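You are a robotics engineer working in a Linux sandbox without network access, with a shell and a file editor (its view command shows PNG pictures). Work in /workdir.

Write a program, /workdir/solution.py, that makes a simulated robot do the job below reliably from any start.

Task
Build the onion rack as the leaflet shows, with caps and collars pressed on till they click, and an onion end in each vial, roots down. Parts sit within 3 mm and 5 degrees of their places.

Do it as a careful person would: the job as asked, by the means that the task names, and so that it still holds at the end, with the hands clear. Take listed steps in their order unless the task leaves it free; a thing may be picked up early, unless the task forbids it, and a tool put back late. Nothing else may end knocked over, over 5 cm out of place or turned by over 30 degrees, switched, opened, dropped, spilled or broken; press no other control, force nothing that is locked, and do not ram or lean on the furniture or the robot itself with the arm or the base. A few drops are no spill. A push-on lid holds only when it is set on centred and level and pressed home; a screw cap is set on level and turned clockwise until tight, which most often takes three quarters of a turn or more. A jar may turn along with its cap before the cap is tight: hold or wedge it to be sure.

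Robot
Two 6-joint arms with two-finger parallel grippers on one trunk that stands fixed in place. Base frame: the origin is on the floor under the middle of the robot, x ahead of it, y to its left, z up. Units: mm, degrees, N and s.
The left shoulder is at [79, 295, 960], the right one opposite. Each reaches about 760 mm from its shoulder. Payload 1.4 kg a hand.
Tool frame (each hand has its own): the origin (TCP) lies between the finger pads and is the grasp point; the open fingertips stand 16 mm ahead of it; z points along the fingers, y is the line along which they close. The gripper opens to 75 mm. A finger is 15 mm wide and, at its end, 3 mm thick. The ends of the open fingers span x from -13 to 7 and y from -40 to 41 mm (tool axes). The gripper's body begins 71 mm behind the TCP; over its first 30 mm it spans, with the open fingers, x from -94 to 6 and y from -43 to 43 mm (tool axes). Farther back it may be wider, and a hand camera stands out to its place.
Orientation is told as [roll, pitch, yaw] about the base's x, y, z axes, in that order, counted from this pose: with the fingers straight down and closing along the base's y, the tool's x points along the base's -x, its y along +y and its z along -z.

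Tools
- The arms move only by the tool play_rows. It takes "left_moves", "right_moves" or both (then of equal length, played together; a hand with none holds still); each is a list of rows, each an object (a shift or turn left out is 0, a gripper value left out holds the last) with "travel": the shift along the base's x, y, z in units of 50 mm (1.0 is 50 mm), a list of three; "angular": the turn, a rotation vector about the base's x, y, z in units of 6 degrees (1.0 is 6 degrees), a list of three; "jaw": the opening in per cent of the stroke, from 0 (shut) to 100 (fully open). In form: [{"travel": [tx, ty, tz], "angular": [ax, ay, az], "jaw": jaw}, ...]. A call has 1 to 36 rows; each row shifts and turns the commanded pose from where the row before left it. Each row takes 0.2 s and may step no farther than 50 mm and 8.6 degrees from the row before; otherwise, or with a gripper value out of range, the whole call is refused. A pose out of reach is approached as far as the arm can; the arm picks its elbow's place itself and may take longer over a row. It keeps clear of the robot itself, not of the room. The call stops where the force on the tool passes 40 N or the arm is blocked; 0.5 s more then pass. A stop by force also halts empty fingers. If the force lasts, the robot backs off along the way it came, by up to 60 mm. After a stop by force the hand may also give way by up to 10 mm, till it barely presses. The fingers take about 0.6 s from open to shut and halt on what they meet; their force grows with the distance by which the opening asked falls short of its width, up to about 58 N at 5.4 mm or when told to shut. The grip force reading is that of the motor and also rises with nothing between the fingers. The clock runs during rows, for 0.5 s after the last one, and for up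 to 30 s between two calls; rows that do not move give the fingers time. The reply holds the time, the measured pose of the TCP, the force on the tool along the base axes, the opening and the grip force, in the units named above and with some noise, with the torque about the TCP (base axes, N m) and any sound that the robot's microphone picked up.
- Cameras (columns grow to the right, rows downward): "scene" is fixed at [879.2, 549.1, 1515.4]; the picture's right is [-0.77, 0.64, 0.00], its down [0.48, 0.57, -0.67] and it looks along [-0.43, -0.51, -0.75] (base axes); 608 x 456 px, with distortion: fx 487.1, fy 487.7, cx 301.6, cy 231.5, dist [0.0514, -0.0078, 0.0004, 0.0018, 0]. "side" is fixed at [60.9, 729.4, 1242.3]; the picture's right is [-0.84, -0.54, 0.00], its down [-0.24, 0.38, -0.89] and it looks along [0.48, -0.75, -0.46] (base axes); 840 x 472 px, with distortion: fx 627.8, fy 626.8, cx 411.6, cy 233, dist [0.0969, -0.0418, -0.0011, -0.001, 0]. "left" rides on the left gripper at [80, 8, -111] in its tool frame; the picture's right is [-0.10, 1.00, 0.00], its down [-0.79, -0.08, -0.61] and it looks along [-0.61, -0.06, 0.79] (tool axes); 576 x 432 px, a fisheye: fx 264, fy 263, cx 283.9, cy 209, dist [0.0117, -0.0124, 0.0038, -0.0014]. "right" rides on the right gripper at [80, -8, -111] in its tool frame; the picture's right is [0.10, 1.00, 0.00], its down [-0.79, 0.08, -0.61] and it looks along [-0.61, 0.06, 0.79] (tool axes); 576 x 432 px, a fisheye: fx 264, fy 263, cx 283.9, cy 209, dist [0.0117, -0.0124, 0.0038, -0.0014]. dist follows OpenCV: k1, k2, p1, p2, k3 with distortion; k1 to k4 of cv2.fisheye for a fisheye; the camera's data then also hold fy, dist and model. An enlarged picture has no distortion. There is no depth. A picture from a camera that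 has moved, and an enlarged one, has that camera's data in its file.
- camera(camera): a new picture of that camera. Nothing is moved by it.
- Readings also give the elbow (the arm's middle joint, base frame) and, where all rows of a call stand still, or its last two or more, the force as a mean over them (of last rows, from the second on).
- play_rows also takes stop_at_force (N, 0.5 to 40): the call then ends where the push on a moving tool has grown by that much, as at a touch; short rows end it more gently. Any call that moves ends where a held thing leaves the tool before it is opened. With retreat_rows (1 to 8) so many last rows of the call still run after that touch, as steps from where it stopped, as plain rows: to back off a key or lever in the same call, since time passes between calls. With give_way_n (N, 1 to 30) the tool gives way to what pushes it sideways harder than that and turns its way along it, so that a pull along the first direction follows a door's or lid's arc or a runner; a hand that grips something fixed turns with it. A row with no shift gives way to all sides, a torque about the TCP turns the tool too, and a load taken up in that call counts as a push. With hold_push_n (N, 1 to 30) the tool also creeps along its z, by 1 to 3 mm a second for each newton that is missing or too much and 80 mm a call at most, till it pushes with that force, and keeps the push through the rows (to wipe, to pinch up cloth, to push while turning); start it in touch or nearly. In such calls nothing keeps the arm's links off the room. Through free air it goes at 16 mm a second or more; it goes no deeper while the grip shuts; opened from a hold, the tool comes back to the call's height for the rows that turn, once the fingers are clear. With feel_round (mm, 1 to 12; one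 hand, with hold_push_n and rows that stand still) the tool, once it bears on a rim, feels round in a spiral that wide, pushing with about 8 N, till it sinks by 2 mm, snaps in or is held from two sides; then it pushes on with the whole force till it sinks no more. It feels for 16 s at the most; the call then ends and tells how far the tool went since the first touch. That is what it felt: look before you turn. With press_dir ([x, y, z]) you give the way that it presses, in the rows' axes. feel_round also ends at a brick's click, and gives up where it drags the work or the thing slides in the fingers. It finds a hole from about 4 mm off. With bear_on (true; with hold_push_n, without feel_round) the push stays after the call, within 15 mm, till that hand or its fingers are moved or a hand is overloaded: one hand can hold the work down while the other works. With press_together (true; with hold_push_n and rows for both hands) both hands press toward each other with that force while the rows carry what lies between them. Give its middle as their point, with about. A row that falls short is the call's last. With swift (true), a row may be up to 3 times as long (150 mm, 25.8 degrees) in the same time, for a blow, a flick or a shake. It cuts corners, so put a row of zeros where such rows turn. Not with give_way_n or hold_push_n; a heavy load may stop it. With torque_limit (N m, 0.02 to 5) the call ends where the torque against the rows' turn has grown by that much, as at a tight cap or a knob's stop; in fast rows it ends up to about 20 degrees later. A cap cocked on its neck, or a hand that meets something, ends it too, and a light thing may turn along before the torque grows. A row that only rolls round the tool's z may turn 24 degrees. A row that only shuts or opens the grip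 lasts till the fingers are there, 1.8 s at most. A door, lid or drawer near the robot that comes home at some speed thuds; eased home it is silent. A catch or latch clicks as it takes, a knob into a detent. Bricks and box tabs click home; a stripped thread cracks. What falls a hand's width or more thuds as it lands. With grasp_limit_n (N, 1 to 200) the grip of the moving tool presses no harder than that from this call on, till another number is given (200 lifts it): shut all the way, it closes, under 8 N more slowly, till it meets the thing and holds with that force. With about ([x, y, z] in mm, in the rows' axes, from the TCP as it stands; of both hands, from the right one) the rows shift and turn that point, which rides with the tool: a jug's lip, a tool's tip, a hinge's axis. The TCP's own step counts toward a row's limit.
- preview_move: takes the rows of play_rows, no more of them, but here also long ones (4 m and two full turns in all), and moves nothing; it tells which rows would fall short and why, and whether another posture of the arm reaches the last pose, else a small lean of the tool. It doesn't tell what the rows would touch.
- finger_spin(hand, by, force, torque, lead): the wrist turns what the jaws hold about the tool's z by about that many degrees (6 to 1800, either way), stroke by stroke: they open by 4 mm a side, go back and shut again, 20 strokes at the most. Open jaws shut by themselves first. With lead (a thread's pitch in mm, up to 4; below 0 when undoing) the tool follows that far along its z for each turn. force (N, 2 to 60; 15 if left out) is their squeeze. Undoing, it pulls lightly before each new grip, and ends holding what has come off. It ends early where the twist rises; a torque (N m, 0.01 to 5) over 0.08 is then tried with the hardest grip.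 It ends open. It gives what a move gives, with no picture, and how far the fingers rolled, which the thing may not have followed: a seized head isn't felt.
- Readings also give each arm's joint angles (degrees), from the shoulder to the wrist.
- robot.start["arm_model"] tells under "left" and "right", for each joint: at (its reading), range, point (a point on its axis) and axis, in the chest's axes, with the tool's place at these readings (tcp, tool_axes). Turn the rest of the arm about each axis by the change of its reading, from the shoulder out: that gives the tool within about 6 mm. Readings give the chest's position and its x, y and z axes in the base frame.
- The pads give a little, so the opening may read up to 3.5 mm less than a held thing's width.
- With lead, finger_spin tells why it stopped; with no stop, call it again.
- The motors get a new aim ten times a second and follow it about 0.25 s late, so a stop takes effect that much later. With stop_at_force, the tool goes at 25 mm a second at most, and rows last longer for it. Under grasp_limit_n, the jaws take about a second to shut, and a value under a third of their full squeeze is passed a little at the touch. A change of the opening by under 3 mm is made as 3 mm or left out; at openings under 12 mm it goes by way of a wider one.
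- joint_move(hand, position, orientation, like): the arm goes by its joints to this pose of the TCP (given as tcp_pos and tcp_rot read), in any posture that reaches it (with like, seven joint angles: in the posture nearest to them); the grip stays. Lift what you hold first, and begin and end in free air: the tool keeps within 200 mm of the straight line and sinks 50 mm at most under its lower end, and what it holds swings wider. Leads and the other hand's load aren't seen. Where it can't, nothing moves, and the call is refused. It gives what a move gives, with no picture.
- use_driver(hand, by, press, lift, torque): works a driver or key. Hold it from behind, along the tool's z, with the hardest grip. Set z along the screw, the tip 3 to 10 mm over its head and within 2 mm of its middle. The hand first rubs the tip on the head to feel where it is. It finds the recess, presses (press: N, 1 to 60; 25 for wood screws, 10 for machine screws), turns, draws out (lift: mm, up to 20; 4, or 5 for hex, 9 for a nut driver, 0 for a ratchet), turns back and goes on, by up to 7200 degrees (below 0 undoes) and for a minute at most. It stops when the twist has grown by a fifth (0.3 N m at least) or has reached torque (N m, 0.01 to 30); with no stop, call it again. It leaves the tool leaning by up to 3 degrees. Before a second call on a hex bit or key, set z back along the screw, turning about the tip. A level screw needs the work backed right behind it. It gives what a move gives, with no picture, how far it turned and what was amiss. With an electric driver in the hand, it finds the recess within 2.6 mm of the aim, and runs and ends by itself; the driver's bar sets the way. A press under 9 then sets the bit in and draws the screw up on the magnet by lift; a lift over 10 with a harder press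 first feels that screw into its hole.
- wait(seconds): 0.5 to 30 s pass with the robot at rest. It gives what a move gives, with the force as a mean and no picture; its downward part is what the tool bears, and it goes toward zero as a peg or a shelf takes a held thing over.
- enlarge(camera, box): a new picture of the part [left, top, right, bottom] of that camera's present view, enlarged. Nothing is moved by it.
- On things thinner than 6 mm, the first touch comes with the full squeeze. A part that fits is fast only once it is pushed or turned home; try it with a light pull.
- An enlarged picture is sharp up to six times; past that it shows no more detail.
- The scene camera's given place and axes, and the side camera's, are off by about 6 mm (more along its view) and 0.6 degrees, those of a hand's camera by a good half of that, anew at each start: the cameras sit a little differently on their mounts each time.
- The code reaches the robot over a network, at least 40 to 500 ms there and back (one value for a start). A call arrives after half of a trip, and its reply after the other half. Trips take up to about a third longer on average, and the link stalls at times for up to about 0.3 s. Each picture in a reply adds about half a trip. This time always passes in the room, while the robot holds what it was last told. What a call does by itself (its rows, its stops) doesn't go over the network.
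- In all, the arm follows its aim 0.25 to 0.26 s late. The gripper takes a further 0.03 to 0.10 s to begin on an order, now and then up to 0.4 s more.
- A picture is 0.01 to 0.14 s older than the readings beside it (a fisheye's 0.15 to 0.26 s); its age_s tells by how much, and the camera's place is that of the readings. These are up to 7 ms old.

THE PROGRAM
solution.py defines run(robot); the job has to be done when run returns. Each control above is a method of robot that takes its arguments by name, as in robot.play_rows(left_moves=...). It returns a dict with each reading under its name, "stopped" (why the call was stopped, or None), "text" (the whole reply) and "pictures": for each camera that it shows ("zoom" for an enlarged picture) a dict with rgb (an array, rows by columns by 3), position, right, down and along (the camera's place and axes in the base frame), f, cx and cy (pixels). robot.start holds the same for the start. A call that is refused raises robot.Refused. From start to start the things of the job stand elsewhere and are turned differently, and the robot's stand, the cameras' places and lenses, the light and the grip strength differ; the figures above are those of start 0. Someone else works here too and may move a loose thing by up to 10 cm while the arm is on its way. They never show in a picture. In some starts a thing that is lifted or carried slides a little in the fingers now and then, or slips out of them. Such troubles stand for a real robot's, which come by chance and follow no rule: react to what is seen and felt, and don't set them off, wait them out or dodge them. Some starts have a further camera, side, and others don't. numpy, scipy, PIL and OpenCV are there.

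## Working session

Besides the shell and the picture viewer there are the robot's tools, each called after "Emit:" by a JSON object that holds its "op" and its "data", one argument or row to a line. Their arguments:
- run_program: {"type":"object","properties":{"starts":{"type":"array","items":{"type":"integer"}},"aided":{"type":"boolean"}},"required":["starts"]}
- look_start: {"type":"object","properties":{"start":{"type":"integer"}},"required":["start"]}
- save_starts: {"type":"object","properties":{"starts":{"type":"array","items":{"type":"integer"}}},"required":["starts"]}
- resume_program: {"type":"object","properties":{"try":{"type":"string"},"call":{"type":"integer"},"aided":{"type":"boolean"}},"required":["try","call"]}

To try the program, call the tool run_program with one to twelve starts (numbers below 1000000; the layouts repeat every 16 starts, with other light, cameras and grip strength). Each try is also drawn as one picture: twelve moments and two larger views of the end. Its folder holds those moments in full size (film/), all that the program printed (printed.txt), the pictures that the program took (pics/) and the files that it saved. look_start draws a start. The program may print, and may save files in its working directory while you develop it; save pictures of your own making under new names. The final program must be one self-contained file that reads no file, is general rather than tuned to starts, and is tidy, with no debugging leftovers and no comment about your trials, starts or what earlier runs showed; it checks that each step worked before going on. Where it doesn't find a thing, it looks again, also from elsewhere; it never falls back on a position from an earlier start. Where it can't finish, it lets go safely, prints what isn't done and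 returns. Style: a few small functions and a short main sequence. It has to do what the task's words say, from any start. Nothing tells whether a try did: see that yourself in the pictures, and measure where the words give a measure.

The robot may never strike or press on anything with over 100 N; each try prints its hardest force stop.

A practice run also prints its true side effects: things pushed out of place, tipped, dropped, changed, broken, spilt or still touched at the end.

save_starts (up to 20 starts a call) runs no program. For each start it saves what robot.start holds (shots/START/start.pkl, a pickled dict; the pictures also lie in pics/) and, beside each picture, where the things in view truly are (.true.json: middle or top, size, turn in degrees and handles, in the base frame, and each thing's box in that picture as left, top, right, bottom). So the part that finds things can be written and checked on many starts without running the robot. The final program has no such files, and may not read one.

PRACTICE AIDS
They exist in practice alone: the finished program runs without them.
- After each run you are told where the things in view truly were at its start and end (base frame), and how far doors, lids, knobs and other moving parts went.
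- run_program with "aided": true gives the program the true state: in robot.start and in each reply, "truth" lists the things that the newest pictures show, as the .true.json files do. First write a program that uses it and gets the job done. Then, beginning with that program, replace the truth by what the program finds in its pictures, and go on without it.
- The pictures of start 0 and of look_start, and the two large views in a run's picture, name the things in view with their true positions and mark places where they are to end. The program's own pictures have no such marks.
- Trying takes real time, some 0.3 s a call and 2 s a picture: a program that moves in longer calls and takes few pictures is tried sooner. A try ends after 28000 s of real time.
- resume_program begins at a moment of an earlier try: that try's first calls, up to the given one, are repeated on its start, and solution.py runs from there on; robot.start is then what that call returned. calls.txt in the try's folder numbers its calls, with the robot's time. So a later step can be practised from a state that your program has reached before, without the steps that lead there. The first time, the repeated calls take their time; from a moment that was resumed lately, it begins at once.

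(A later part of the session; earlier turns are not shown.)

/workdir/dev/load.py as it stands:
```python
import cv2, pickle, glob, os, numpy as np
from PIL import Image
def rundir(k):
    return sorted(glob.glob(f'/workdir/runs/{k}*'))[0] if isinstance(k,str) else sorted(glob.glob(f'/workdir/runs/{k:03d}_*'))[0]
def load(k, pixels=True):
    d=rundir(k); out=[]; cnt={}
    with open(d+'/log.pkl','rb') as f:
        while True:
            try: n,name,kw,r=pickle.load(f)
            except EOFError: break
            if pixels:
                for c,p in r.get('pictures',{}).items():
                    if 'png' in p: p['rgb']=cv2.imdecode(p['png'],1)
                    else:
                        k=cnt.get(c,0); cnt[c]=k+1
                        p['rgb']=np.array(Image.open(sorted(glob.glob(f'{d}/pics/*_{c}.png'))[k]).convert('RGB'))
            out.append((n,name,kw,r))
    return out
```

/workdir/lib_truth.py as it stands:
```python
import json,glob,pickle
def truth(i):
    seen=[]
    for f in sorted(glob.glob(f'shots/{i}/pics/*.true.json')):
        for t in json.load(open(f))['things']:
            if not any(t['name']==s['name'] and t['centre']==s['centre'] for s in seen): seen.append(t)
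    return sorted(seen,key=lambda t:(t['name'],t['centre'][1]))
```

```bash
cd /workdir && cat src/6_find.py src/7_survey.py
```

```text
# ---------------------------------------------------------------- finding things

# How high the rail lies on its riser, and an onion in its cradle.
STANDS = {'rail': 12, 'onion': 13.5}


def colours(view):
    """Redness, greenness and brightness of each pixel, as logarithms relative to the table top."""
    if not hasattr(view, 'colours'):
        r, g, b = np.moveaxis(np.log(cv2.GaussianBlur(view.rgb.astype(np.float32), (0, 0), 1.0) + 6), 2, 0)
        channels = np.dstack([r - b, g - (r + b) / 2, (r + g + b) / 3])
        pixels = view.project(grid((400, 620), (-420, 350), 10, TABLE))
        values = sample(channels, pixels)[view.shows(pixels)]
        view.colours = channels - np.median(values[values[:, 2] >= np.percentile(values[:, 2], 40)], axis=0)
    return view.colours


def spot_base(view, height):
    """A first idea of the base's pose: the best place for a slate-coloured rectangle with lighter surroundings."""
    points = grid((200, 800), (-450, 400), 5, height + 22)
    pixels = view.project(points)
    red, _, bright = np.moveaxis(sample(colours(view), pixels), 2, 0)
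    slate = (((red < -0.2) & (bright < -0.3)) - 0.4) * view.shows(pixels)
    best = (-np.inf,)
    for yaw in range(0, 180, 5):
        distance = Thing('base', turn('z', yaw)).distance(grid((-190, 191), (-190, 191), 5, 14))
        merit = cv2.filter2D(slate, -1, (distance <= 0) - 0.7 * (distance > 10) * (distance < 30), borderType=0)
        best = max(best, (merit.max(), yaw, *points.reshape(-1, 3)[merit.argmax()]))
    return shift(*best[2:4], height) @ turn('z', best[1])


def fit_base(view, guesses, others=(), least=0.8):
    """The base's pose in a picture, from the first of the guesses that leads to a good fit, or None. The others are
    parts on it, in its axes."""
    for pose in guesses:
        base = Thing('base', pose)
        for spread, reach, turns in ([15] * 3 + [4] * 3, 45, range(-9, 10, 3)), *[([6] * 3 + [2] * 3, 10, [0])] * 2:
            parts = [other.moved(base.pose) for other in others]
            move, share = align(view, [base, *parts], shift(base.middle), spread, reach, turns=turns)
            base.pose = move @ base.pose
        if share > least:
            return base.pose
    return None


def unexplained(view, known):
    """Where a picture shows neither the hand nor a known thing."""
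    free = 1 - view.blind
    for thing in known:
        paint(free, view.project(thing.skin), 0, 3)
    return free


def nearness(view, points):
    return np.clip(2 - norm(points - view.eye, axis=-1) / 330, 0, 1)


def likeness(view, kind):
    """How much each pixel has a kind's colour, from 0 to 1."""
    red, green, bright = np.moveaxis(colours(view), 2, 0)
    if kind == 'table':
        return 1.0 * (red > -0.04) * (bright > -0.8)
    if kind in ('collar', 'onion'):
        return np.clip((green - 0.06) / 0.35, 0, 1)
    return np.clip(red / 0.15 - 1.3, 0, 1) * ((green < -0.01) == (kind == 'cap'))


def vote(views, kind, points, known):
    """For points in space, the share of the views in which they have a kind's colour."""
    votes = weights = 0
    for view in views:
        pixels = view.project(points)
        weight = sample(unexplained(view, known), pixels, outside=0) * nearness(view, points)
        votes, weights = votes + weight * sample(likeness(view, kind), pixels), weights + weight
    return votes / (weights + 0.15)


def colour_maps(views, kind, poses, known, cells):
    """For each pose over the origin, how well such a part on each cell fits the views' colours."""
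    heights = (np.arange(6, 84, 15) if kind == 'post' else np.arange(5, 24, 6.5))[:, None, None, None] * Z
    votes = vote(views, kind, cells + heights, known)
    half = 4 * int(np.abs(Thing(kind, poses[0]).skin[:, :2]).max() / 4 + 5)
    window = grid((-half, half + 1), (-half, half + 1), 4, 0) + heights
    for pose in poses:
        distance = Thing(kind, pose).distance(window)
        inside = np.clip(0.3 - distance / 3, 0, 1)
        if kind == 'onion':
            inside *= np.interp(carry(inv(pose), window)[..., 2], [30, 105], [-0.3, 1])
        around = (distance > 7) & (distance < 15) & inside.any(axis=(1, 2), keepdims=True)
        kernels = inside / np.abs(inside).sum() - around / around.sum()
        yield sum(cv2.filter2D(layer, -1, kernel, borderType=0) for layer, kernel in zip(votes, kernels) if kernel.any())


def edge_merit(view, poses, edges, free, blur, strong):
    """For each pose, the share of the edges that the view shows at all, and the share that it confirms."""
    points, directions = carry(poses, edges[0]), edges[1] @ np.swapaxes(poses[..., :3, :3], -1, -2)
    pixels, across = view.edge_pixels(points.reshape(-1, 3), directions.reshape(-1, 3))
    shown = sample(free, pixels, outside=0)
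    confirmed = shown * np.clip(contrast(view.slopes(blur), pixels, across) / strong, -1, 1)
    return np.array([shown, confirmed]).reshape(2, len(poses), -1).mean(2)


def edge_maps(views, kind, poses, known, cells):
    """For each pose over the origin, how well such a round part on each cell fits the views' edges."""
    edges = [column[::6] for column in Thing('can', np.eye(4), SHAPES[kind]).edges([300, 0, 300])]
    for pose in poses:
        votes = weights = 0
        for view in views:
            near = nearness(view, cells) * view.shows(view.project(cells + 20 * Z))
            shares = np.zeros((2, *near.shape))
            if near.any():
                places = shift(cells[near > 0]) @ pose
                ex, ey, _ = (inv(places) @ view.pose[:, 3])[:, :3].T
                places = places @ turn('z', np.degrees(np.arctan2(ey, ex)))
                shares[:, near > 0] = edge_merit(view, places, edges, unexplained(view, known), 1.3, 0.25)
            shares = ndimage.maximum_filter(shares, (1, 2, 2))
            votes, weights = votes + near * shares[1], weights + near * shares[0]
        yield votes / (weights + 0.7)


def candidates(views, kind, known, table, stands):
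    """Parts of a kind at the poses that the views speak for, each with its merit, the best first."""
    low, high = table.skin.min(0) + 12, table.skin.max(0) - 12
    cells = grid((low[0], high[0]), (low[1], high[1]), 4, TABLE)
    on_stand = np.all([stand.distance(cells + Z) > 0 for stand in stands], 0) != bool(stands)
    yaws = {'rail': range(0, 180, 3), 'onion': range(0, 360, 5)}.get(kind, [0])
    poses = [raised(resting(kind, yaw), height) for height in sorted({0, STANDS.get(kind, 0)}) for yaw in yaws]
    maps = np.array(list((edge_maps if kind == 'vial' else colour_maps)(views, kind, poses, known, cells)))
    if kind in STANDS:
        maps[:len(yaws)] *= ~on_stand
        maps[len(yaws):] *= on_stand
    merit, best = maps.max(0), maps.argmax(0)
    merit *= np.min([thing.distance(cells + 14 * Z) for thing in known], 0) > 6
    peaks = np.argwhere((merit == ndimage.maximum_filter(merit, 9)) & (merit > 0.1))
    found = [(merit[i, j], Thing(kind, shift(cells[i, j]) @ poses[best[i, j]])) for i, j in peaks]
    return sorted(found, key=lambda candidate: -candidate[0])


def confirm(views, part, others):
    """Fits a part in the views that show it best, and gives the share of its edges that they confirm."""
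    def worth(view):
        points = part.skin
        shown = view.shows(view.project(points)) & ~np.any([other.hides(view.eye, points, 0) for other in others], 0)
        return shown.mean() ** 3 / norm(part.middle - view.eye)

    turns = range(-45, 45, 9) if part.kind == 'post' else (0,)
    yaw = 0.01 if part.kind in ('cap', 'vial', 'collar') else 3
    fits = [align(view, [part], shift(part.middle), [4, 4, 1.5, 0.01, 0.01, yaw], 7, others, turns)
            for view in sorted(views, key=worth)[-3:]]
    part.pose = max(fits, key=lambda fit: fit[1])[0] @ part.pose
    return np.mean([share for _, share in fits])


def find_parts(views, kind, count, known, table, stands):
    """Up to so many loose parts of a kind."""
    rated = [(merit * confirm(views, part, known), part)
             for merit, part in candidates(views, kind, known, table, stands)[:count + 3]]
    parts = []
    for merit, part in sorted(rated, key=lambda candidate: -candidate[0]):
        if merit > 0.1 and all(other.distance(part.skin).min() > -2 for other in parts):
            parts.append(part)
    return parts[:count]


def stands_under(part):
    """The riser under the rail, or an onion's share of the cradle with its two forks."""
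    if part.kind == 'rail':
        return [Thing('stand', level(part.pose), [(130, 35, 0, 0, 4)])]
    pose = level(part.pose @ turn('y', -90))
    forks = [Thing('fork', pose @ shift(x, 0, 0), [(2, 11, 0, 0, 22)]) for x in (33, 98)]
    return [Thing('stand', pose @ shift(66, 0, 0), [(72, 30, 0, 0, 5)]), *forks]


def find_leaflet(views):
    """The leaning leaflet, by the edges of its board."""
    poses = np.array([shift(x, y, TABLE) @ turn('z', yaw) @ turn('y', 28)
                      for x in range(600, 860, 8) for y in range(-300, 200, 8) for yaw in range(-12, 13, 3)])
    corners = [(0, -212, 300), (0, -212, 0), (0, 212, 0), (0, 212, 300)]
    edges = joined(segment(corners[i - 1], corners[i], 35) for i in range(4))
    merit = sum(edge_merit(view, poses, edges, 1 - view.blind, 2, 0.5)[1] for view in views)
    return Thing('leaflet', poses[merit.argmax()])


def find_table(views, known):
    """A column through that part of the table top which is in reach: the rectangle that has the table's colour."""
    cells = grid((170, 830), (-720, 560), 5, TABLE)
    top = vote(views, 'table', cells, known) > 0.5
    labels = ndimage.label(ndimage.binary_opening(top, iterations=2))[0]
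    top = labels == np.bincount(labels.ravel(), top.ravel() * (labels.ravel() > 0)).argmax()
    xs, ys = cells[top.sum(1) > 60, 0, 0], cells[0, top.sum(0) > 25, 1]
    if not len(xs) or not len(ys):
        raise Trouble('the table is not to be seen')
    centre = (xs[0] + 830) / 2, (ys[0] + ys[-1]) / 2, TABLE
    return Thing('table', shift(centre), [((830 - xs[0]) / 2, (ys[-1] - ys[0]) / 2, 0, -100, 100)])


# ---------------------------------------------------------------- surveying the bench

class Bench:
    """The arms, and what is known of the table, the rack so far, the loose parts and the fixtures round them."""

    def __init__(self, robot):
        self.arms = [Arm(robot, side) for side in ('left', 'right')]
        self.table, self.rack, self.loose = None, [], []
        self.fixtures = [Thing('platform', shift(0, 0, 700), [(165, 440, 0, 0, 150)])]

    def things(self, *but):
        return [thing for thing in self.rack + self.loose + self.fixtures if thing not in but]

    def seat(self, kind, x):
        return self.rack[0].pose @ shift(x, 0, SEATS[kind].height)

    def vacant(self, kind):
        """The places along the base where a kind of part is still missing."""
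        taken = [part.pose for part in self.rack if part.kind == kind]
        return [x for x in SEATS[kind].places if all(norm((pose - self.seat(kind, x))[:2, 3]) > 20 for pose in taken)]

    def set_rack(self, pose):
        """Takes the base, with all that is on it, to stand level at a pose."""
        motion = level(pose) @ inv(self.rack[0].pose)
        self.rack = [part.moved(motion) for part in self.rack]

    def make_room(self, arm):
        for other in self.arms:
            if other is not arm:
                park(other, self.things())


def viewpoint(arm, target, heading, pitch, height, aside):
    """A pose with the tool at the height from which the camera sees the target well above the fingers, or as near to
    that as the arm reaches."""
    pose = tool_pose([0, 0, height], heading, pitch)
    eye, sight = (pose @ arm.mount)[:3, 3], pose[:3, :3] @ [-0.3, aside, 0.95]
    pose = shift(target - eye - sight * (target[2] - eye[2]) / sight[2]) @ pose
    inward = (arm.foot[:3, 3] - pose[:3, 3]) * [1, 1, 0]
    poses = shift(np.outer(np.linspace(0, 0.4, 21), inward)) @ pose
    return poses[np.minimum(arm.solve(poses)[1], 12).argmax()]


def lookouts(arm):
    """Poses from which an arm's camera overlooks the table."""
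    return [tool_pose([x, arm.sign * y, z], arm.sign * heading, pitch) for x, y, z, heading, pitch in
            [(420, 70, 970, -10, 18), (470, 310, 980, -5, 22), (350, 350, 950, 0, 0), (350, 130, 950, 0, 0)]]


def lookouts_on(arm, centre):
    """Poses from which an arm's camera sees a point on the table, in postures that differ widely."""
    bearing = np.degrees(np.arctan2(*(centre - arm.foot[:3, 3])[1::-1]))
    poses = [viewpoint(arm, centre, bearing + arm.sign * swing, pitch, TABLE + height, arm.sign * aside) for
             swing, pitch, height, aside in [(-30, 10, 160, 0.2), (-25, 35, 160, -0.2), (0, 25, 230, 0),
                                             (45, 35, 160, 0.2), (45, 5, 170, -0.2)]]
    return [pose for pose in poses if arm.solve(pose)[1] > 3]


def calibrate(arm, base):
    """Calibrates an arm on the base, whose pose the first arm finds. Returns that pose and the views taken."""
    views, sightings, tips_found, seen = [], [], False, base
    poses = lookouts(arm)
    while poses:
        arm.glide(poses.pop(0), straight=False)
        tips_found = tips_found or arm.find_fingertips()
        views.append(arm.look())
        guesses = [seen] if sightings else (spot_base(views[-1], TABLE + off) for off in (0, 18, -18, 36, -36))
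        pose = fit_base(views[-1], guesses)
        if pose is None:
            continue
        if not sightings:
            seen = level(pose)
            poses += lookouts_on(arm, seen[:3, 3])
        sightings.append((views[-1].q, inv(pose) @ views[-1].pose))
        seen = arm.calibrate(sightings, level(seen))
    if len(sightings) < 3 or not tips_found:
        raise Trouble(f'the {arm.side} arm could not calibrate itself on the base')
    base = level(seen) if base is None else base
    if base[:3, 0] @ seen[:3, 0] < 0:
        seen = seen @ turn('z', 180)
    arm.foot = base @ inv(seen) @ arm.shoulder
    for view in views:
        view.pose = arm.true(view.q) @ arm.mount
    return base, views


def take_stock(bench, views):
    """Finds the parts that are not on the rack yet."""
    known = bench.rack + [thing for thing in bench.fixtures if thing.kind == 'leaflet']
    stands = [thing for thing in bench.fixtures if thing.kind == 'stand']
    bench.loose = []
    for kind in 'rail', 'post', 'cap', 'collar', 'onion', 'vial':
        if bench.vacant(kind):
            bench.loose += find_parts(views, kind, len(bench.vacant(kind)), known + bench.loose, bench.table, stands)
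    if not stands:
        bench.fixtures += [stand for part in bench.loose if part.kind in STANDS for stand in stands_under(part)]


def survey(bench):
    """Calibrates the arms and finds everything on the table."""
    base, views = None, []
    for arm in bench.arms:
        bench.make_room(arm)
        base, taken = calibrate(arm, base)
        views += taken
    bench.rack = [Thing('base', base)]
    leaflet = find_leaflet(views)
    bench.table = find_table(views, [*bench.rack, leaflet])
    wall = Thing('wall', shift(500, bench.table.skin[:, 1].min() - 110, TABLE), [(600, 100, 0, 0, 600)])
    bench.fixtures += [leaflet, wall]
    take_stock(bench, views)


def look_again(bench, spot):
    """Surveys the table anew, and a spot on it most of all."""
    views = []
    for arm in bench.arms:
        bench.make_room(arm)
        arm.jaw = 100.0
        for pose in lookouts(arm) + lookouts_on(arm, np.r_[spot[:2], TABLE]):
            poses = np.array([raised(pose, height) for height in range(0, 80, 20)])
            clear = room(poses, hand_balls(FULL_GAP), bench.things()).min(1) > 30
            if clear.any():
                travel(arm, poses[clear.argmax()], bench.things())
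                views.append(arm.look())
    base, *parts = bench.rack
    parts = [part.moved(inv(base.pose)) for part in parts]
    for view in sorted(views, key=lambda view: -view.shows(view.project(base.skin)).mean())[:4]:
        spotted = spot_base(view, TABLE)
        spotted = spotted @ turn('z', 180 * (spotted[:3, 0] @ base.pose[:3, 0] < 0))
        pose = fit_base(view, [base.pose, spotted], parts, 0.55)
        if pose is not None:
            bench.set_rack(pose)
            break
    take_stock(bench, views)
```

```bash
cd /workdir && cat src/8_handle.py src/9_job.py; cat dev/hooks.py dev/logger.py; cat build.sh
```

```text
# ---------------------------------------------------------------- handling parts

def look_round(arm, things):
    return arm.look(None if things[0].kind == 'rail' else np.vstack([thing.skin for thing in things]))


def lift(arm, height):
    arm.glide(raised(arm.pose, height), 10)
    arm.rest()


def pick(bench, arm, part, grasp):
    """Lines the hand up over a loose part, grips it and lifts it."""
    grip = GRIPS[part.kind]
    bench.make_room(arm)
    yaw = 0.01 if grip.headings is ROUND and tilt_of(part.pose) < 45 else 4
    arm.jaw = 100 * grip.gap / FULL_GAP
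    travel(arm, raised(part.pose @ grasp, 45), bench.things())
    for heights, reach in ([22], 12), ([9, 0], 3):
        if refit(look_round(arm, [part]), [part], bench.things(part), shift(part.middle),
                 [6, 6, 2, 0.3, 0.3, yaw], reach, least=0.3) < 0.3:
            raise Trouble(f'a {part.kind} is not where it was seen')
        arm.descend(part.pose @ grasp, heights)
    error = gap_between(np.eye(4), inv(arm.pose) @ part.pose @ grasp)
    arm.play([arm.target] * 6, gap=0, grasp_limit_n=grip.force)
    if not any(-5.5 < arm.gap - hold[4] < 4 for hold in grip.holds):
        arm.play([arm.target] * 2, gap=grip.gap)
        lift(arm, 35)
        raise Trouble(f'the fingers did not close on the {part.kind}')
    arm.load = Thing(part.kind, twist(error * [1, 0, 1, 0, 1, 0]) @ inv(grasp))
    bench.loose.remove(part)
    lift(arm, 30)


def release(arm):
    arm.relax()
    kind, arm.load = arm.load.kind, None
    arm.play([arm.target] * 2, gap=GRIPS[kind].gap)
    lift(arm, 35)


def look_at_load(arm, view, others):
    """Corrects the load's pose in the hand from a picture, and gives the share of its edges that are confirmed. It
    turns most easily about the line of the grip."""
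    tool = view.pose @ inv(arm.mount)
    part, pivot = arm.load.moved(tool), tool @ shift(0, 0, 8) @ turn('x', 90)
    share = refit(view, [part], others, pivot, [3, 3, 1, 1, 1, 2], 7, range(-20, 21, 5), least=0.3)
    arm.load.pose = inv(tool) @ part.pose
    return share


def tool_for(arm, goal, height=0, aside=(0, 0, 0), spin=(0, 0, 0)):
    """The tool's pose that has the load's foot at a height over its goal, moved aside and turned about that foot."""
    return displaced(raised(goal, height), np.r_[aside, spin]) @ inv(arm.load.pose)


def set_down(bench, arm, goal):
    """Puts the load down on the table, under a pose just over it."""
    travel(arm, tool_for(arm, goal, 25), bench.things())
    look_at_load(arm, look_round(arm, [arm.held]), bench.things())
    arm.descend(tool_for(arm, goal), [10, 3])
    arm.rest()
    arm.bear([(tool_for(arm, goal, -3), -1 * Z, 4)], np.zeros(3))
    bench.loose.append(Thing(arm.load.kind, raised(goal, -3)))
    release(arm)


def put_away(bench, arm):
    """Puts the load down wherever that is easiest."""
    grip = GRIPS[arm.load.kind]
    poses = np.array(free_poses([arm], arm.load.kind, bench.table, bench.things()))
    if not len(poses):
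        raise Trouble(f'there is no room to put the {arm.load.kind} down')
    poses = (poses[:, None] @ turn('z', grip.headings[:, 0] - grip.headings[0, 0])).reshape(-1, 4, 4)
    costs = strain(arm, raised(poses, 3) @ inv(arm.load.pose), grip.gap, bench.things())
    set_down(bench, arm, poses[costs.argmin()])


def sight(bench, arm, goal, reach):
    """Corrects what is known of the load and of the rack from one picture of both. Returns where the goal, which is
    given in the base's axes, then lies."""
    kind = arm.load.kind
    mouth = raised(bench.rack[0].pose @ goal, SEATS[kind].mouth)
    view = look_round(arm, [arm.held, Thing('mouth', mouth, [(28, 28, 0, -10, 0)])])
    if look_at_load(arm, view, bench.rack) < 0.3:
        raise Trouble(f'the {kind} is not in the hand as it was gripped')
    if refit(view, bench.rack, [arm.held], shift(mouth[:3, 3]), [4, 4, 3, 0.5, 0.5, 1], reach, least=0.4) < 0.4:
        raise Trouble('the rack is not where it was seen')
    place = bench.rack[0].pose @ goal
    tool = tool_for(arm, place, SEATS[kind].drop)
    if arm.solve(tool)[1] < -2 or room(tool, hand_balls(arm.gap), bench.things()).min() < -3:
        raise Trouble(f'the {kind} cannot be put in as it now sits in the hand')
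    return place


def height_over(arm, goal):
    """How far the load's highest end is over its goal."""
    return (arm.held.skin - Thing(arm.load.kind, goal).skin)[:, 2].max()


def way_in(arm, goal, attempt):
    """The level direction in which the load's foot is drawn into its hole, or zeros if it is to go straight down."""
    kind = arm.load.kind
    if kind in ('rail', 'cap', 'onion') or kind == 'collar' and attempt % 2 == 0:
        return np.zeros(3)
    way = (arm.foot - goal)[:3, 3] * [1, 1, 0]
    if kind == 'post':
        diagonals = [goal[:3, :3] @ [a, b, 0] for a in (-1, 1) for b in (-1, 1)]
        way = sorted(diagonals, key=lambda diagonal: -diagonal @ way)[attempt % 3 // 2]
    return way / norm(way)


def slanted(arm, goal, way, height):
    """The tool's pose that has the load's foot over its hole's mouth, with its leading edge dipped."""
    return tool_for(arm, goal, SEATS[arm.load.kind].mouth + height, -7 * way, 8 * np.cross(Z, way))


def enter(arm, goal, way):
    """Lowers the load's foot into the mouth of its hole. A dipped edge is drawn against the hole's wall first."""
    seat, start = SEATS[arm.load.kind], slanted(arm, goal, way, 0)
    arm.descend(start, [9, 4.5])
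    arm.rest()
    if way.any():
        steps = [(start, -2 * Z, 4), (raised(shift(7 * way) @ start, -1), 2 * way - 2.5 * Z, 6),
                 (tool_for(arm, goal, seat.mouth - 3), 1.5 * way - 2.5 * Z, 5)]
    else:
        steps = [(raised(start, -3), 0 * Z, 3)]
    arm.bear(steps + [(tool_for(arm, goal, max(0, seat.mouth - 12)), -2 * Z, 4)], arm.load.pose[:3, 3])
    return height_over(arm, goal) < seat.entered


def sink(arm, goal):
    """Lowers a part that has entered its hole, and rocks it about the hole's mouth if it catches."""
    seat = SEATS[arm.load.kind]
    mouth = shift(goal[:3, 3] + (seat.mouth - 6) * Z)
    for rock in 0, 2, 3.5:
        steps, height = [], height_over(arm, goal)
        if rock:
            for angle in np.arange(20) * 40:
                cone = twist(np.r_[0, 0, 0, min(1, angle / 360) * rock * turn('z', angle)[:3, 0]])
                steps.append((mouth @ cone @ inv(mouth) @ tool_for(arm, goal, height - 3), -2.5 * Z, 1))
        elif height > seat.drop + 25:
            steps.append((tool_for(arm, goal, seat.drop + 14), 0 * Z, 10))
        push = 0 if seat.drop else -2
        arm.bear(steps + [(tool_for(arm, goal, seat.drop + 2), push * Z, 5)], arm.load.pose[:3, 3])
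        if height_over(arm, goal) < seat.free:
            return True
    return False


def press(arm, goal):
    """Presses the load home, harder and harder until it clicks."""
    foot, pose = arm.load.pose[:3, 3], arm.pose
    for force in 12, 19, 26, 32:
        if arm.clicks or not arm.bear([(pose, -force * Z, 4), (pose, -force * Z, 2)], foot):
            break
    arm.bear([(pose, -2 * Z, 5)], foot)
    return arm.clicks > 0


def insert(bench, arm, goal):
    """Sets the load into its place on the rack and lets go of it."""
    kind, place = arm.load.kind, goal
    goal = inv(bench.rack[0].pose) @ goal
    arm.clicks = 0
    for attempt in range(5):
        way = way_in(arm, place, attempt)
        if attempt:
            arm.relax()
            lift(arm, SEATS[kind].mouth + 16 - height_over(arm, place))
            arm.glide(slanted(arm, place, way, 26), 10)
        else:
            travel(arm, slanted(arm, place, way, 28), bench.things())
        place = sight(bench, arm, goal, 10)
        arm.descend(slanted(arm, place, way, 0), [15])
        place = sight(bench, arm, goal, 4)
        if (enter(arm, place, way) or arm.clicks) and (sink if SEATS[kind].free else press)(arm, place):
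            release(arm)
            return Thing(kind, place)
    arm.relax()
    lift(arm, SEATS[kind].mouth + 16 - height_over(arm, place))
    raise Trouble(f'a {kind} does not go into its place')


def check_seat(bench, arm, part):
    """Looks at a part that has just been put in. Gives the share of its edges that are seen, and how far it is off."""
    view, seen = look_round(arm, [part]), part.moved(np.eye(4))
    relative = inv(bench.rack[0].pose) @ part.pose
    refit(view, bench.rack, [part], shift(part.middle), [3, 3, 2, 0.5, 0.5, 1], 5, least=0.4)
    seen.pose = part.pose = bench.rack[0].pose @ relative
    share = refit(view, [seen], bench.rack, shift(part.pose[:3, 3]), [0.5, 0.5, 4, 2, 2, 0.5], 10)
    return share, gap_between(part.pose, seen.pose)


# ---------------------------------------------------------------- the job

DETOUR = 8


def plan(bench, kind):
    """The easiest next move for a loose part of a kind: the part, the move, and whether it ends on the rack. If no
    grasp suits both where the part lies and where it belongs, it is first put down elsewhere."""
    starts = {part: rate(bench.arms, kind, part.pose, bench.things(part)) for part in bench.loose if part.kind == kind}
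    if not starts:
        raise Trouble(f'no loose {kind} is to be seen')
    ends = [rate(bench.arms, kind, raised(bench.seat(kind, x), SEATS[kind].drop), bench.things()) for x in bench.vacant(kind)]
    options = []
    for (part, start), end in product(starts.items(), ends):
        move = best_move(kind, start, end)
        options.append((move.cost, part, move._replace(goal=raised(move.goal, -SEATS[kind].drop)), True))
    if min(option[0] for option in options) > 2.5 * DETOUR:
        for pose in free_poses(bench.arms, kind, bench.table, bench.things()):
            stop = rate(bench.arms, kind, pose, bench.things())
            onward = min(best_move(kind, stop, end).cost for end in ends)
            for part, start in starts.items():
                move = best_move(kind, start, stop)
                options.append((move.cost + onward + DETOUR, part, move, False))
    cost, *choice = min(options, key=lambda option: option[0])
    if not np.isfinite(cost):
        raise Trouble(f'no hand can take a {kind} to its place')
    return choice


def recover(bench, spot):
    for arm in bench.arms:
        if arm.load:
            put_away(bench, arm)
    look_again(bench, spot)


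def install(bench, kind):
    """Puts one more part of a kind onto the rack, and starts afresh after a mishap."""
    muddled, spot = False, bench.rack[0].middle
    for _ in range(8):
        try:
            if muddled:
                recover(bench, spot)
            muddled = False
            bench.set_rack(bench.rack[0].pose)
            part, move, final = plan(bench, kind)
            spot = part.middle
            pick(bench, move.arm, part, move.grasp)
            if final:
                spot = move.goal[:3, 3]
                part = insert(bench, move.arm, move.goal)
                check_seat(bench, move.arm, part)
                bench.rack.append(part)
                return
            set_down(bench, move.arm, move.goal)
        except Trouble as trouble:
            print(f'Trying again: {trouble}.')
            muddled = True
    raise Trouble(f'a {kind} could not be put in')


def withdraw(bench):
    for arm in bench.arms:
        if arm.load:
            put_away(bench, arm)
        park(arm, bench.things())


def run(robot):
    bench = Bench(robot)
    try:
        survey(bench)
        for kind in SEATS:
            while bench.vacant(kind):
                install(bench, kind)
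    except (Trouble, robot.Refused) as trouble:
        print(f'Not done: {trouble}.')
    withdraw(bench)


# ---- development hooks
import time as _time
np.set_printoptions(precision=1, suppress=True, linewidth=200)
KINDS = {'slate base': 'base', 'square post': 'post', 'vial rail': 'rail', 'growing vial': 'vial', 'green onion end': 'onion', 'post cap': 'cap', 'vial collar': 'collar'}
_dbg = dict(robot=None, quiet=True, bench=None)


def say(*a):
    _dbg['robot'].note(what='say', text=' '.join(str(x) for x in a))


def _wrap(name):
    def deco(g):
        f = globals()[name]
        globals()[name] = lambda *a, **k: g(f, *a, **k)
    return deco


@_wrap('refit')
def _(f, view, things, others, pivot, spread, reach, turns=(0,), least=0.0):
    before = [(t.kind, t.pose, t.solids) for t in things]
    share = f(view, things, others, pivot, spread, reach, turns, least)
    move = things[0].pose @ inv(before[0][1])
    _dbg['robot'].note(what='align', pose=view.pose, things=before, others=[(t.kind, t.pose, t.solids) for t in others],
                       pivot=pivot, spread=spread, reach=reach, move=move, share=share, pic=view.number, tool=view.tool, gap=view.gap)
    _dbg['last'] = share, gap_between(pivot, move @ pivot)
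    return share


_view = Arm.view
def _numbered(self, picture):
    view = _view(self, picture); view.number = self.robot.n; view.tool = view.pose @ inv(self.mount); view.gap = self.gap
    return view
Arm.view = _numbered


def _true(arm, kind, near):
    T = [t for t in arm.reply.get('truth', []) if KINDS.get(t['name']) == kind]
    B = [t for t in arm.reply.get('truth', []) if t['name'] == 'slate base']
    if B: _dbg['B'] = B[0]
    if not T or 'B' not in _dbg or not _dbg['bench'].rack: return None
    base = _dbg['bench'].rack[0].pose
    B = shift(*_dbg['B']['centre'][:2], 740) @ turn('z', _dbg['B']['yaw'])
    if B[:3, 0] @ base[:3, 0] < 0: B = B @ turn('z', 180)
    W = base @ inv(B)
    t = min(T, key=lambda t: norm(carry(W, [t['centre']])[0] - near))
    d = carry(W, [t['centre']])[0] - near
    return (d, t['tilt']) if norm(d) < 150 else None


@_wrap('calibrate')
def _(f, arm, base):
    base, views = f(arm, base)
    _dbg['robot'].note(what='cal', side=arm.side, zero=arm.zero, flex=arm.flex, mount=arm.mount, foot=arm.foot, base=base)
    return base, views


@_wrap('take_stock')
def _(f, bench, views):
    t0 = _time.process_time(); f(bench, views)
    _dbg['robot'].note(what='stock', views=[(v.number, v.pose, v.tool, v.gap) for v in views], things=[(t.kind, t.pose, t.solids) for t in bench.things()], table=(bench.table.pose, bench.table.solids), rack=len(bench.rack))
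    say('STOCK %.0fs' % (_time.process_time() - t0), *['%s%s' % (t.kind, t.middle.astype(int)[:2].tolist()) for t in bench.loose])


@_wrap('plan')
def _(f, bench, kind):
    t0 = _time.process_time(); part, m, final = f(bench, kind)
    pitch = lambda p: -np.degrees(np.arctan2(p[2, 0], -p[2, 2]))
    say('PLAN', kind, m.arm.side, 'final' if final else 'relay', part.middle.astype(int), '->', m.goal[:3, 3].astype(int), 'cost %.1f pitch %.0f>%.0f' % (m.cost, pitch(part.pose @ m.grasp), pitch(m.goal @ m.grasp)),
        'hold', m.grasp[:3, 3], 't=%.0f cpu %.0f' % (m.arm.reply['clock'], _time.process_time() - t0))
    return part, m, final


@_wrap('pick')
def _(f, bench, arm, part, grasp):
    before = part.middle; f(bench, arm, part, grasp)
    say('  picked: moved', part.middle - before, 'share %.2f' % _dbg['last'][0], 'gap', arm.gap, 'load', gap_between(inv(grasp), arm.load.pose)[:3], 'true', _true(arm, part.kind, arm.held.middle))


@_wrap('look_at_load')
def _(f, arm, view, others):
    before = arm.load.pose; r = f(arm, view, others); _dbg['load'] = r, gap_between(before, arm.load.pose); return r


@_wrap('sight')
def _(f, bench, arm, goal, reach):
    try:
        return f(bench, arm, goal, reach)
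    finally:
        say('  sight load %.2f' % _dbg['load'][0], _dbg['load'][1], 'rack %.2f' % _dbg['last'][0], _dbg['last'][1][:3], 'tilt %.0f' % tilt_of(arm.held.pose), 'true', _true(arm, arm.load.kind, arm.held.middle))


def _traced(name):
    @_wrap(name)
    def _(f, arm, goal, *a):
        r = f(arm, goal, *a)
        say('  ', name, r, 'h %.1f' % height_over(arm, goal), gap_between(goal, arm.held.pose), 'F', arm.reply[arm.side + '_ft_force'], 'gap', arm.gap, 'clicks', arm.clicks,
            'true', _true(arm, arm.load.kind, Thing(arm.load.kind, goal).middle))
        return r


for _n in ('enter', 'sink', 'press'):
    _traced(_n)


@_wrap('check_seat')
def _(f, bench, arm, part):
    r = f(bench, arm, part); say('  CHECK', part.kind, '%.2f' % r[0], r[1], 'true', _true(arm, part.kind, part.middle)); return r


@_wrap('set_down')
def _(f, bench, arm, goal):
    f(bench, arm, goal); part = bench.loose[-1]; say('  set down', part.kind, 'load %.2f' % _dbg['load'][0], _dbg['load'][1], 'true', _true(arm, part.kind, part.middle))


_init = Trouble.__init__
def _trouble(self, text):
    _init(self, text)
    if text != 'out of sight': say('TROUBLE', text)
Trouble.__init__ = _trouble

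_Bench = Bench.__init__
def _bench(self, robot):
    _Bench(self, robot); _dbg['bench'] = self
Bench.__init__ = _bench


@_wrap('run')
def _(f, robot):
    _dbg['robot'] = Logged(robot); f(_dbg['robot'])
import cv2, pickle as _pk, time as _tm
class Logged:
    """Development wrapper: keeps every call and reply (without pixels)."""
    def __init__(s, robot):
        s._r = robot; s.start = robot.start; s.Refused = robot.Refused; s.n = 0
        s._f = open('log.pkl', 'wb'); s._put('start', {}, robot.start)
    def _put(s, name, kw, r):
        r = dict(r); r['pictures'] = {c: {**{k: v for k, v in p.items() if k != 'rgb'}, 'png': cv2.imencode('.png', p['rgb'])[1]} for c, p in r.get('pictures', {}).items()}
        _pk.dump((s.n, name, kw, r), s._f); s._f.flush()
    def note(s, **kw):
        _pk.dump((s.n, 'note', kw, {}), s._f); s._f.flush()
    def __getattr__(s, name):
        def call(**kw):
            s.n += 1
            r = getattr(s._r, name)(**kw); s._put(name, kw, r); return r
        return call
#!/bin/bash
# usage: build.sh [extra dev files...]  -> solution.py ; dev/lib.py holds the sources alone
cd /workdir; cat src/*.py > dev/lib.py; cat dev/lib.py "$@" > solution.py; python3 -m py_compile solution.py
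```

```bash
cd /workdir && ls dev runs | head -150; cat dev/t_plan.py; cat dev/summ.py; cat dev/says.py
```

```text
dev:
bench_check.py
bench_pick.py
bench_sight.py
cal1.py
cal2.py
cal_004_start0.pkl
cal_004_start4.pkl
cam0.py
cases.py
dbg.py
exp1.py
exp10.py
exp11.py
exp2.py
exp3.py
exp4.py
exp5.py
exp6.py
exp7.py
exp8.py
exp9.py
find.py
fit0.py
fits.py
hooks.py
kin.py
lib.py
load.py
logger.py
mkcases.py
mksight.py
plot.py
says.py
summ.py
t1.py
t10.py
t11.py
t12.py
t13.py
t14.py
t15.py
t16.py
t17.py
t18.py
t19.py
t2.py
t20.py
t21.py
t22.py
t23.py
t24.py
t25.py
t26.py
t27.py
t28.py
t29.py
t3.py
t30.py
t31.py
t32.py
t4.py
t5.py
t6.py
t7.py
t8.py
t9.py
t_cal.py
t_plan.py
t_views.py
track.py

runs:
002_start0
003_start0
004_start0
004_start4
005_start0
006_start0
006_start4
007_start16
007_start17
007_start18
007_start19
007_start20
007_start21
007_start22
007_start23
008_start20
009_start22
010_start22
011_start22
012_start17
012_start22
013_start17
013_start19
013_start22
013_start24
014_start17
014_start24
015_start17
015_start19
015_start22
015_start24
016_start17
016_start18
016_start19
016_start20
017_start32
017_start33
017_start34
017_start35
017_start36
017_start37
017_start38
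017_start39
018_start37
from dbg import *
import pickle,time,os
from lib_truth import truth
kinds={'slate base':'base','square post':'post','vial rail':'rail','growing vial':'vial','green onion end':'onion','post cap':'cap','vial collar':'collar'}
def scene(i):
    os.chdir('/workdir'); T=truth(i); st=pickle.load(open(f'shots/{i}/start.pkl','rb')); things=[]
    for t in T:
        k=kinds[t['name']]; P=shift(t['centre'])@turn('z',t['yaw'])
        if k=='onion': P=P@turn('x',-90)
        things.append(Thing(k,P@shift(0,0,-SHAPES[k][-1][4]/2)))
    b=Bench(Fake(st)); b.rack=[t for t in things if t.kind=='base']; b.loose=[t for t in things if t.kind!='base']
    b.table=Thing('table',shift(560,-60,740),[(270,460,0,-100,100)])
    b.fixtures+=[s for p in b.loose if p.kind in STANDS for s in stands_under(p)]
    return b
def describe(p): return '%d/%d'%(np.degrees(np.arctan2(-p[0,1],p[1,1])),np.degrees(np.arctan2(p[2,0],-p[2,2]))*-1)
if __name__=='__main__':
  for i in map(int,sys.argv[1:]) if len(sys.argv)>1 else range(16):
    b=scene(i); out=[]; t0=time.time()
    for kind in SEATS:
        out.append('|'+kind)
        for _ in range(10):
            if not b.vacant(kind) or not any(p.kind==kind for p in b.loose): break
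            try: p,m,final=plan(b,kind)
            except Trouble as e: out.append('XXX'); break
            out.append('%s%s%.0f(%s>%s)'%('' if final else '*',m.arm.side[0],m.cost,describe(p.pose@m.grasp),describe(m.goal@m.grasp)))
            b.loose.remove(p); (b.rack if final else b.loose).append(Thing(kind,m.goal if final else raised(m.goal,-3)))
    print(i,*out,'%.1fs'%(time.time()-t0),flush=True)
"""summ.py RUN [-all]: one line per move; only the moves that needed a retry unless -all"""
import sys,re,glob,pickle,os
def says(d):
    out=[]
    with open(d+'/log.pkl','rb') as f:
        while True:
            try: n,name,kw,r=pickle.load(f)
            except Exception: break
            if name=='note' and kw.get('what')=='say': out.append((n,kw['text']))
            elif name=='play_rows' and (r['stopped'] or 'short by' in r['text']): out.append((n,'STOP '+str(r['stopped'] or 'short')[:60]))
    return out
def cached(d):
    c=d+'/says.pkl'
    if not os.path.exists(c): pickle.dump(says(d),open(c,'wb'))
    return pickle.load(open(c,'rb'))
def true(t):
    m=re.search(r'true \(array\(\[(.*?)\]\), (\d+)',t)
    return '(%s;%s)'%(','.join('%.0f'%float(x) for x in m.group(1).split(',')),m.group(2)) if m else '()'
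if __name__=='__main__':
  for d in sorted(glob.glob('/workdir/runs/%s*'%sys.argv[1])):
    print('==',d[-7:]); lines=[]
    for n,t in cached(d):
        w=t.split()
        if w[0]=='PLAN': lines.append('%d %s %s%s p%s'%(n,w[1],w[2][0],'' if w[3]=='final' else '*',re.search(r'pitch (\S+)',t).group(1)))
        elif not lines: continue
        elif w[0]=='picked:': lines[-1]+=' pk%s g%s'%(re.search(r'share 0?(\S+)',t).group(1),re.search(r'gap (\d+)',t).group(1))
        elif w[0]=='sight': last=' s%s/%s%s'%(w[2].lstrip('0'),re.search(r'rack 0?(\S+)',t).group(1),true(t)); lines[-1]=re.sub(r' s\S+$','',lines[-1])+last
        elif w[0] in('enter','sink','press'):
            if w[1]=='False': lines[-1]+=' %s!%s'%(w[0][0].upper(),w[3])
            else: lines[-1]+=' '+w[0][0].upper()
        elif w[0]=='CHECK': lines[-1]+=' ok%s'%w[2].lstrip('0')
        elif w[0]=='set': lines[-1]+=' down'+true(t)
        elif w[0] in('TROUBLE','STOP'): lines[-1]+=' !%d:%s'%(n,'_'.join(w[1:])[:34])
    for l in lines:
        if '!' in l or '-all' in sys.argv: print(l[:260])
import sys; sys.path.insert(0,'/workdir/dev')
from load import load
lo,hi=(int(sys.argv[2]),int(sys.argv[3])) if len(sys.argv)>3 else (0,10**9)
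for n,name,kw,r in load(sys.argv[1],pixels=False):
    if not lo<=n<=hi: continue
    if name=='note' and kw.get('what')=='say': print(n,kw['text'])
    if name=='note' and kw.get('what')=='align' and '-a' in sys.argv: print('   ',kw['pic'],'align',[t[0] for t in kw['things']][:2],'%.2f'%kw['share'])
    if name!='note' and (r.get('stopped') or 'short by' in r.get('text','')): print(n,name,'STOP',r.get('stopped'),[l for l in r['text'].split('\n') if 'short' in l])
```

View /workdir/start0/pics/000_scene.png

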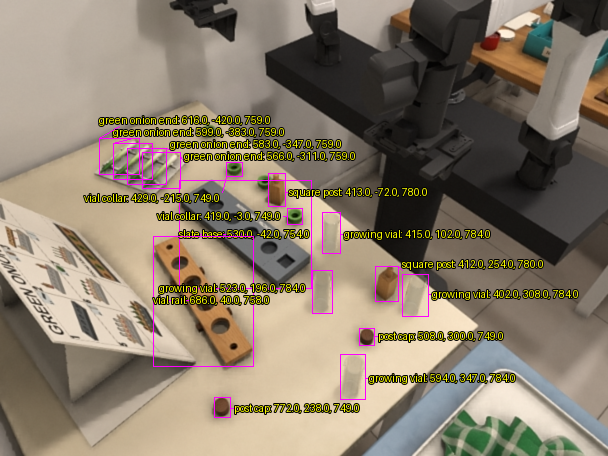

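```bash
cd /workdir/dev && export OMP_NUM_THREADS=1 OPENBLAS_NUM_THREADS=1 && python3 summ.py 017 | cut -c1-200
```

```text
== start32
101 cap l p18>18 pk.83 g22 !111:the_rack_is_not_where_it_was_seen s.84/.35(-1,-1,1;2) down(-2,-4,0;0)
156 cap l p18>18 pk.87 g22 !167:the_rack_is_not_where_it_was_seen s.84/.34(-2,-1,2;0) down(-3,-5,0;0)
212 cap l p18>18 pk.88 g22 !223:the_rack_is_not_where_it_was_seen s.84/.35(-1,-1,2;0) down(-6,-4,0;0)
268 cap l p18>18 pk.85 g22 !279:the_rack_is_not_where_it_was_seen s.82/.34(-1,-1,2;0) down(-5,-4,0;0)
324 cap l p18>18 pk.83 g22 !335:the_rack_is_not_where_it_was_seen s.83/.34(-1,-1,1;0) down(-5,-6,0;0)
380 cap l p18>18 pk.87 g22 !391:the_rack_is_not_where_it_was_seen s.87/.35(-2,-2,2;0) down(-5,-3,0;0)
436 cap l p18>18 pk.84 g22 !447:the_rack_is_not_where_it_was_seen s.85/.35(-2,-1,2;0) down(-4,-5,0;0)
492 cap l p18>18 pk.86 g22 !503:the_rack_is_not_where_it_was_seen s.87/.32(-2,-1,1;0) !503:a_cap_could_not_be_put_in down(-5,-4,0;0)
== start33
63 post l p51>51 pk.53 g25 s.64/.80(-10,1,-2;7) E!14.7 s.70/.70(-6,1,-1;7) E!14.1 s.85/.85(-3,1,-1;8) E!11.5 s.82/.75(-3,1,-2;11) E S ok.83
156 cap r p27>27 !159:a_cap_is_not_where_it_was_seen
197 cap r p27>27 !201:a_cap_is_not_where_it_was_seen
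239 cap r p27>27 !243:a_cap_is_not_where_it_was_seen
281 cap r p27>27 !285:a_cap_is_not_where_it_was_seen
323 cap r p27>27 !327:a_cap_is_not_where_it_was_seen
449 vial r p39>39 pk.82 g30 s.93/.71(-3,-6,1;8) E!67.6 s.79/.72(-4,-6,1;8) E!67.7 s.82/.73(-4,-6,1;8) E!67.1 s.76/.73(-4,-6,0;8) E!67.7 s.78/.75(-4,-6,1;8) E!67.7 !502:a_vial_does_not_go_into_its_plac
568 collar l p21>21 pk.78 g32 s.77/.67() E!7.0 s.75/.67() E P ok.79
== start34
210 vial r p42>42 pk.66 g30 s.62/.71(-5,-3,6;10) !223:the_vial_cannot_be_put_in_as_it_no s.72/.62(-6,-4,0;8) down(0,-7,1;0)
332 collar l p30>30 pk.79 g32 s.85/.57(-1,2,2;0) E!4.5 s.86/.63(-0,2,1;9) E P ok.74
387 onion r p0>90 pk.62 g10 s.82/.43(-1,-0,-2;1) !399:the_rack_is_not_where_it_was_seen s.87/.40(-0,-1,-2;1) down(7,3,0;91)
482 onion l p-6>84 pk.82 g10 !493:the_rack_is_not_where_it_was_seen s.88/.28(-8,7,-4;1) down(22,5,-0;91)
== start35
62 post l p36>36 pk.89 g25 s.82/.99(-1,0,-0;8) E!13.3 s.79/1.00(-1,1,-0;9) E S ok.80
113 cap l p21>21 !118:a_cap_is_not_where_it_was_seen
242 vial r p30>30 pk.86 g29 s.60/.60(-7,-3,3;9) E!65.8 s.54/.62(-7,-3,2;10) E!66.2 s.55/.65(-5,-2,1;9) E S ok.97
281 vial r p45>45 pk.86 g29 !291:the_vial_cannot_be_put_in_as_it_no s.66/.55(-4,-0,-2;9) down(-1,-2,-1;0)
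357 collar r p15>15 pk.81 g32 s.73/.67(-0,0,-0;1) E!5.8 s.67/.70(1,0,-0;9) E P ok.84
410 collar l p27>27 pk.80 g32 s.78/.62(-3,-56,-20;0) E!5.2 s.83/.63(-7,-52,-22;0) E P ok.72
520 onion l p-6>84 !529:stopped_in_row_4_(left_hand):_the_ !529:a_onion_slipped_out_of_the_fingers
566 onion l p-6>84 pk.89 g9 !577:the_rack_is_not_where_it_was_seen s.88/.33(-2,3,1;1) down(4,-1,0;91)
622 onion l p-6>84 pk.91 g9 !633:the_rack_is_not_where_it_was_seen s.87/.37(-3,3,1;1) down(2,-2,-0;91)
678 onion l p-6>84 !681:a_onion_is_not_where_it_was_seen
718 onion l p-6>84 pk.91 g9 s.89/.41(-5,7,6;1) !731:the_rack_is_not_where_it_was_seen s.90/.39(-5,8,7;3) down(-12,-0,3;91)
776 onion l p-6>84 !786:the_fingers_did_not_close_on_the_o
823 onion l p-6>84 !831:stopped_in_row_4_(left_hand):_the_ !833:the_fingers_did_not_close_on_the_o !833:a_onion_could_not_be_put_in
== start36
40 post l p12>12 pk.82 g25 s.65/.95(-1,-2,-2;8) E!14.0 s.67/.96(-1,-2,-2;10) E S ok.83
90 rail r p15>15 !100:the_fingers_did_not_close_on_the_r
138 rail r p15>15 !147:the_fingers_did_not_close_on_the_r
185 rail r p15>15 !194:the_fingers_did_not_close_on_the_r
298 vial l p15>15 pk.93 g30 s.77/.74(-4,5,3;7) E!66.4 s.76/.72(-5,5,3;7) E!65.5 s.79/.73(-4,5,3;7) E S ok.68
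357 vial r p27>27 pk.87 g31 s.80/.63(-6,-3,2;8) E!66.2 s.87/.64(-6,-4,2;8) E S ok.99
387 vial r p33>33 pk.73 g28 s.66/.65(-13,-8,3;9) E!64.3 s.79/.65(-8,-6,2;8) E!68.0 s.66/.64(-11,-8,3;7) E!64.2 s.67/.64(-11,-8,3;7) E!64.6 s.72/.63(-9,-8,3;8) E!65.0 !440:a_vial_does_not_go_into_its_p
551 collar l p30>30 pk.71 g32 s.81/.55(-0,1,0;1) E!18.0 s.89/.66(-2,0,-0;9) E P ok.71
584 collar r p3>3 pk.79 g32 s.63/.82(-1,1,-1;1) E!7.4 s.60/.67(-2,1,-1;9) E P ok.77
== start37
65 post l p27>27 pk.87 g25 s.74/.98(2,-1,-3;6) E!21.1 s.72/.97(3,-1,-3;6) E S!6.6 s.57/.96(3,-0,-3;7) E!21.8 s.75/.98(2,-1,-3;7) E!10.6 s.75/.97(4,-0,-4;7) E!11.6 !122:a_post_does_not_go_into_its_plac
188 rail r p45>45 !198:the_fingers_did_not_close_on_the_r
323 vial l p36>36 pk.90 g30 s.73/.56(-1,3,0;8) E S!12.2 s.70/.68(-3,5,1;11) E S ok.95
356 vial l p42>42 pk.46 g30 !366:the_vial_cannot_be_put_in_as_it_no s.61/.61(-2,2,2;8) down(-6,5,3;0)
540 onion r* p21>21 !549:the_fingers_did_not_close_on_the_o
603 onion r p-3>87 pk.88 g10 !612:stopped_in_row_8_(right_hand):_the !612:a_onion_slipped_out_of_the_fingers
670 onion r* p24>24 !672:a_onion_is_not_where_it_was_seen
706 onion r* p24>24 !708:a_onion_is_not_where_it_was_seen
== start38
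40 post r p15>15 pk.86 g25 !50:the_rack_is_not_where_it_was_seen s.75/.20(12,-87,-1;8) down(15,-90,0;0)
116 post l p15>15 !126:the_fingers_did_not_close_on_the_p
228 cap l p30>30 !232:a_cap_is_not_where_it_was_seen
269 cap l p30>30 !272:a_cap_is_not_where_it_was_seen
332 vial l p3>3 pk.68 g30 s.76/.76(-5,2,4;8) E!65.9 s.76/.74(-4,2,6;6) E S ok.94
401 vial r p39>39 pk.71 g31 s.49/.58(-2,-4,3;8) E!64.7 !421:the_vial_cannot_be_put_in_as_it_no s.73/.63(-4,-6,0;5) down(-0,-5,4;0)
510 collar r p18>18 pk.75 g32 s.64/.59() E!5.9 s.57/.66() E!6.6 s.58/.56() E P ok.74
550 collar r p15>15 pk.76 g32 s.58/.62(1,2,-2;2) E!9.1 s.59/.53(1,1,-1;9) E!7.1 s.58/.58(0,1,-0;2) E P ok.75
590 collar r p18>18 pk.75 g32 s.63/.70(12,-53,-13;0) E!7.3 s.61/.61(-11,53,-20;1) E P ok.75
621 onion r p-3>87 pk.71 g10 !631:the_rack_is_not_where_it_was_seen s.92/.33(1,5,-3;2) down(2,5,-0;91)
677 onion r p-3>87 !686:the_fingers_did_not_close_on_the_o
720 onion r p-3>87 pk.68 g10 !730:the_rack_is_not_where_it_was_seen s.90/.26(-1,4,-5;2) down(-3,7,0;91)
777 onion r p-3>87 pk.70 g10 !787:the_rack_is_not_where_it_was_seen s.92/.25(1,4,-4;2) down(-1,5,-0;91)
833 onion r p-3>87 pk.70 g10 !843:the_rack_is_not_where_it_was_seen s.92/.23(1,5,-4;2) down(-0,5,0;91)
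929 onion r p-9>81 pk.69 g10 !939:the_rack_is_not_where_it_was_seen s.91/.30(1,8,-2;2) down(12,6,-0;91)
985 onion r p-6>84 !986:stopped_in_row_25_(right_hand):_th !986:the_right_arm_was_stopped_on_its_w !1002:short !1002:the_left_arm_was_stopped_on_its_wa !1017:short !1017:the_left_arm_was_stopped_on_it
== start39
125 cap l p36>36 !127:a_cap_is_not_where_it_was_seen !162:no_hand_can_take_a_cap_to_its_plac !198:no_hand_can_take_a_cap_to_its_plac !234:no_hand_can_take_a_cap_to_its_plac !270:no_hand_can_take_a_cap
```

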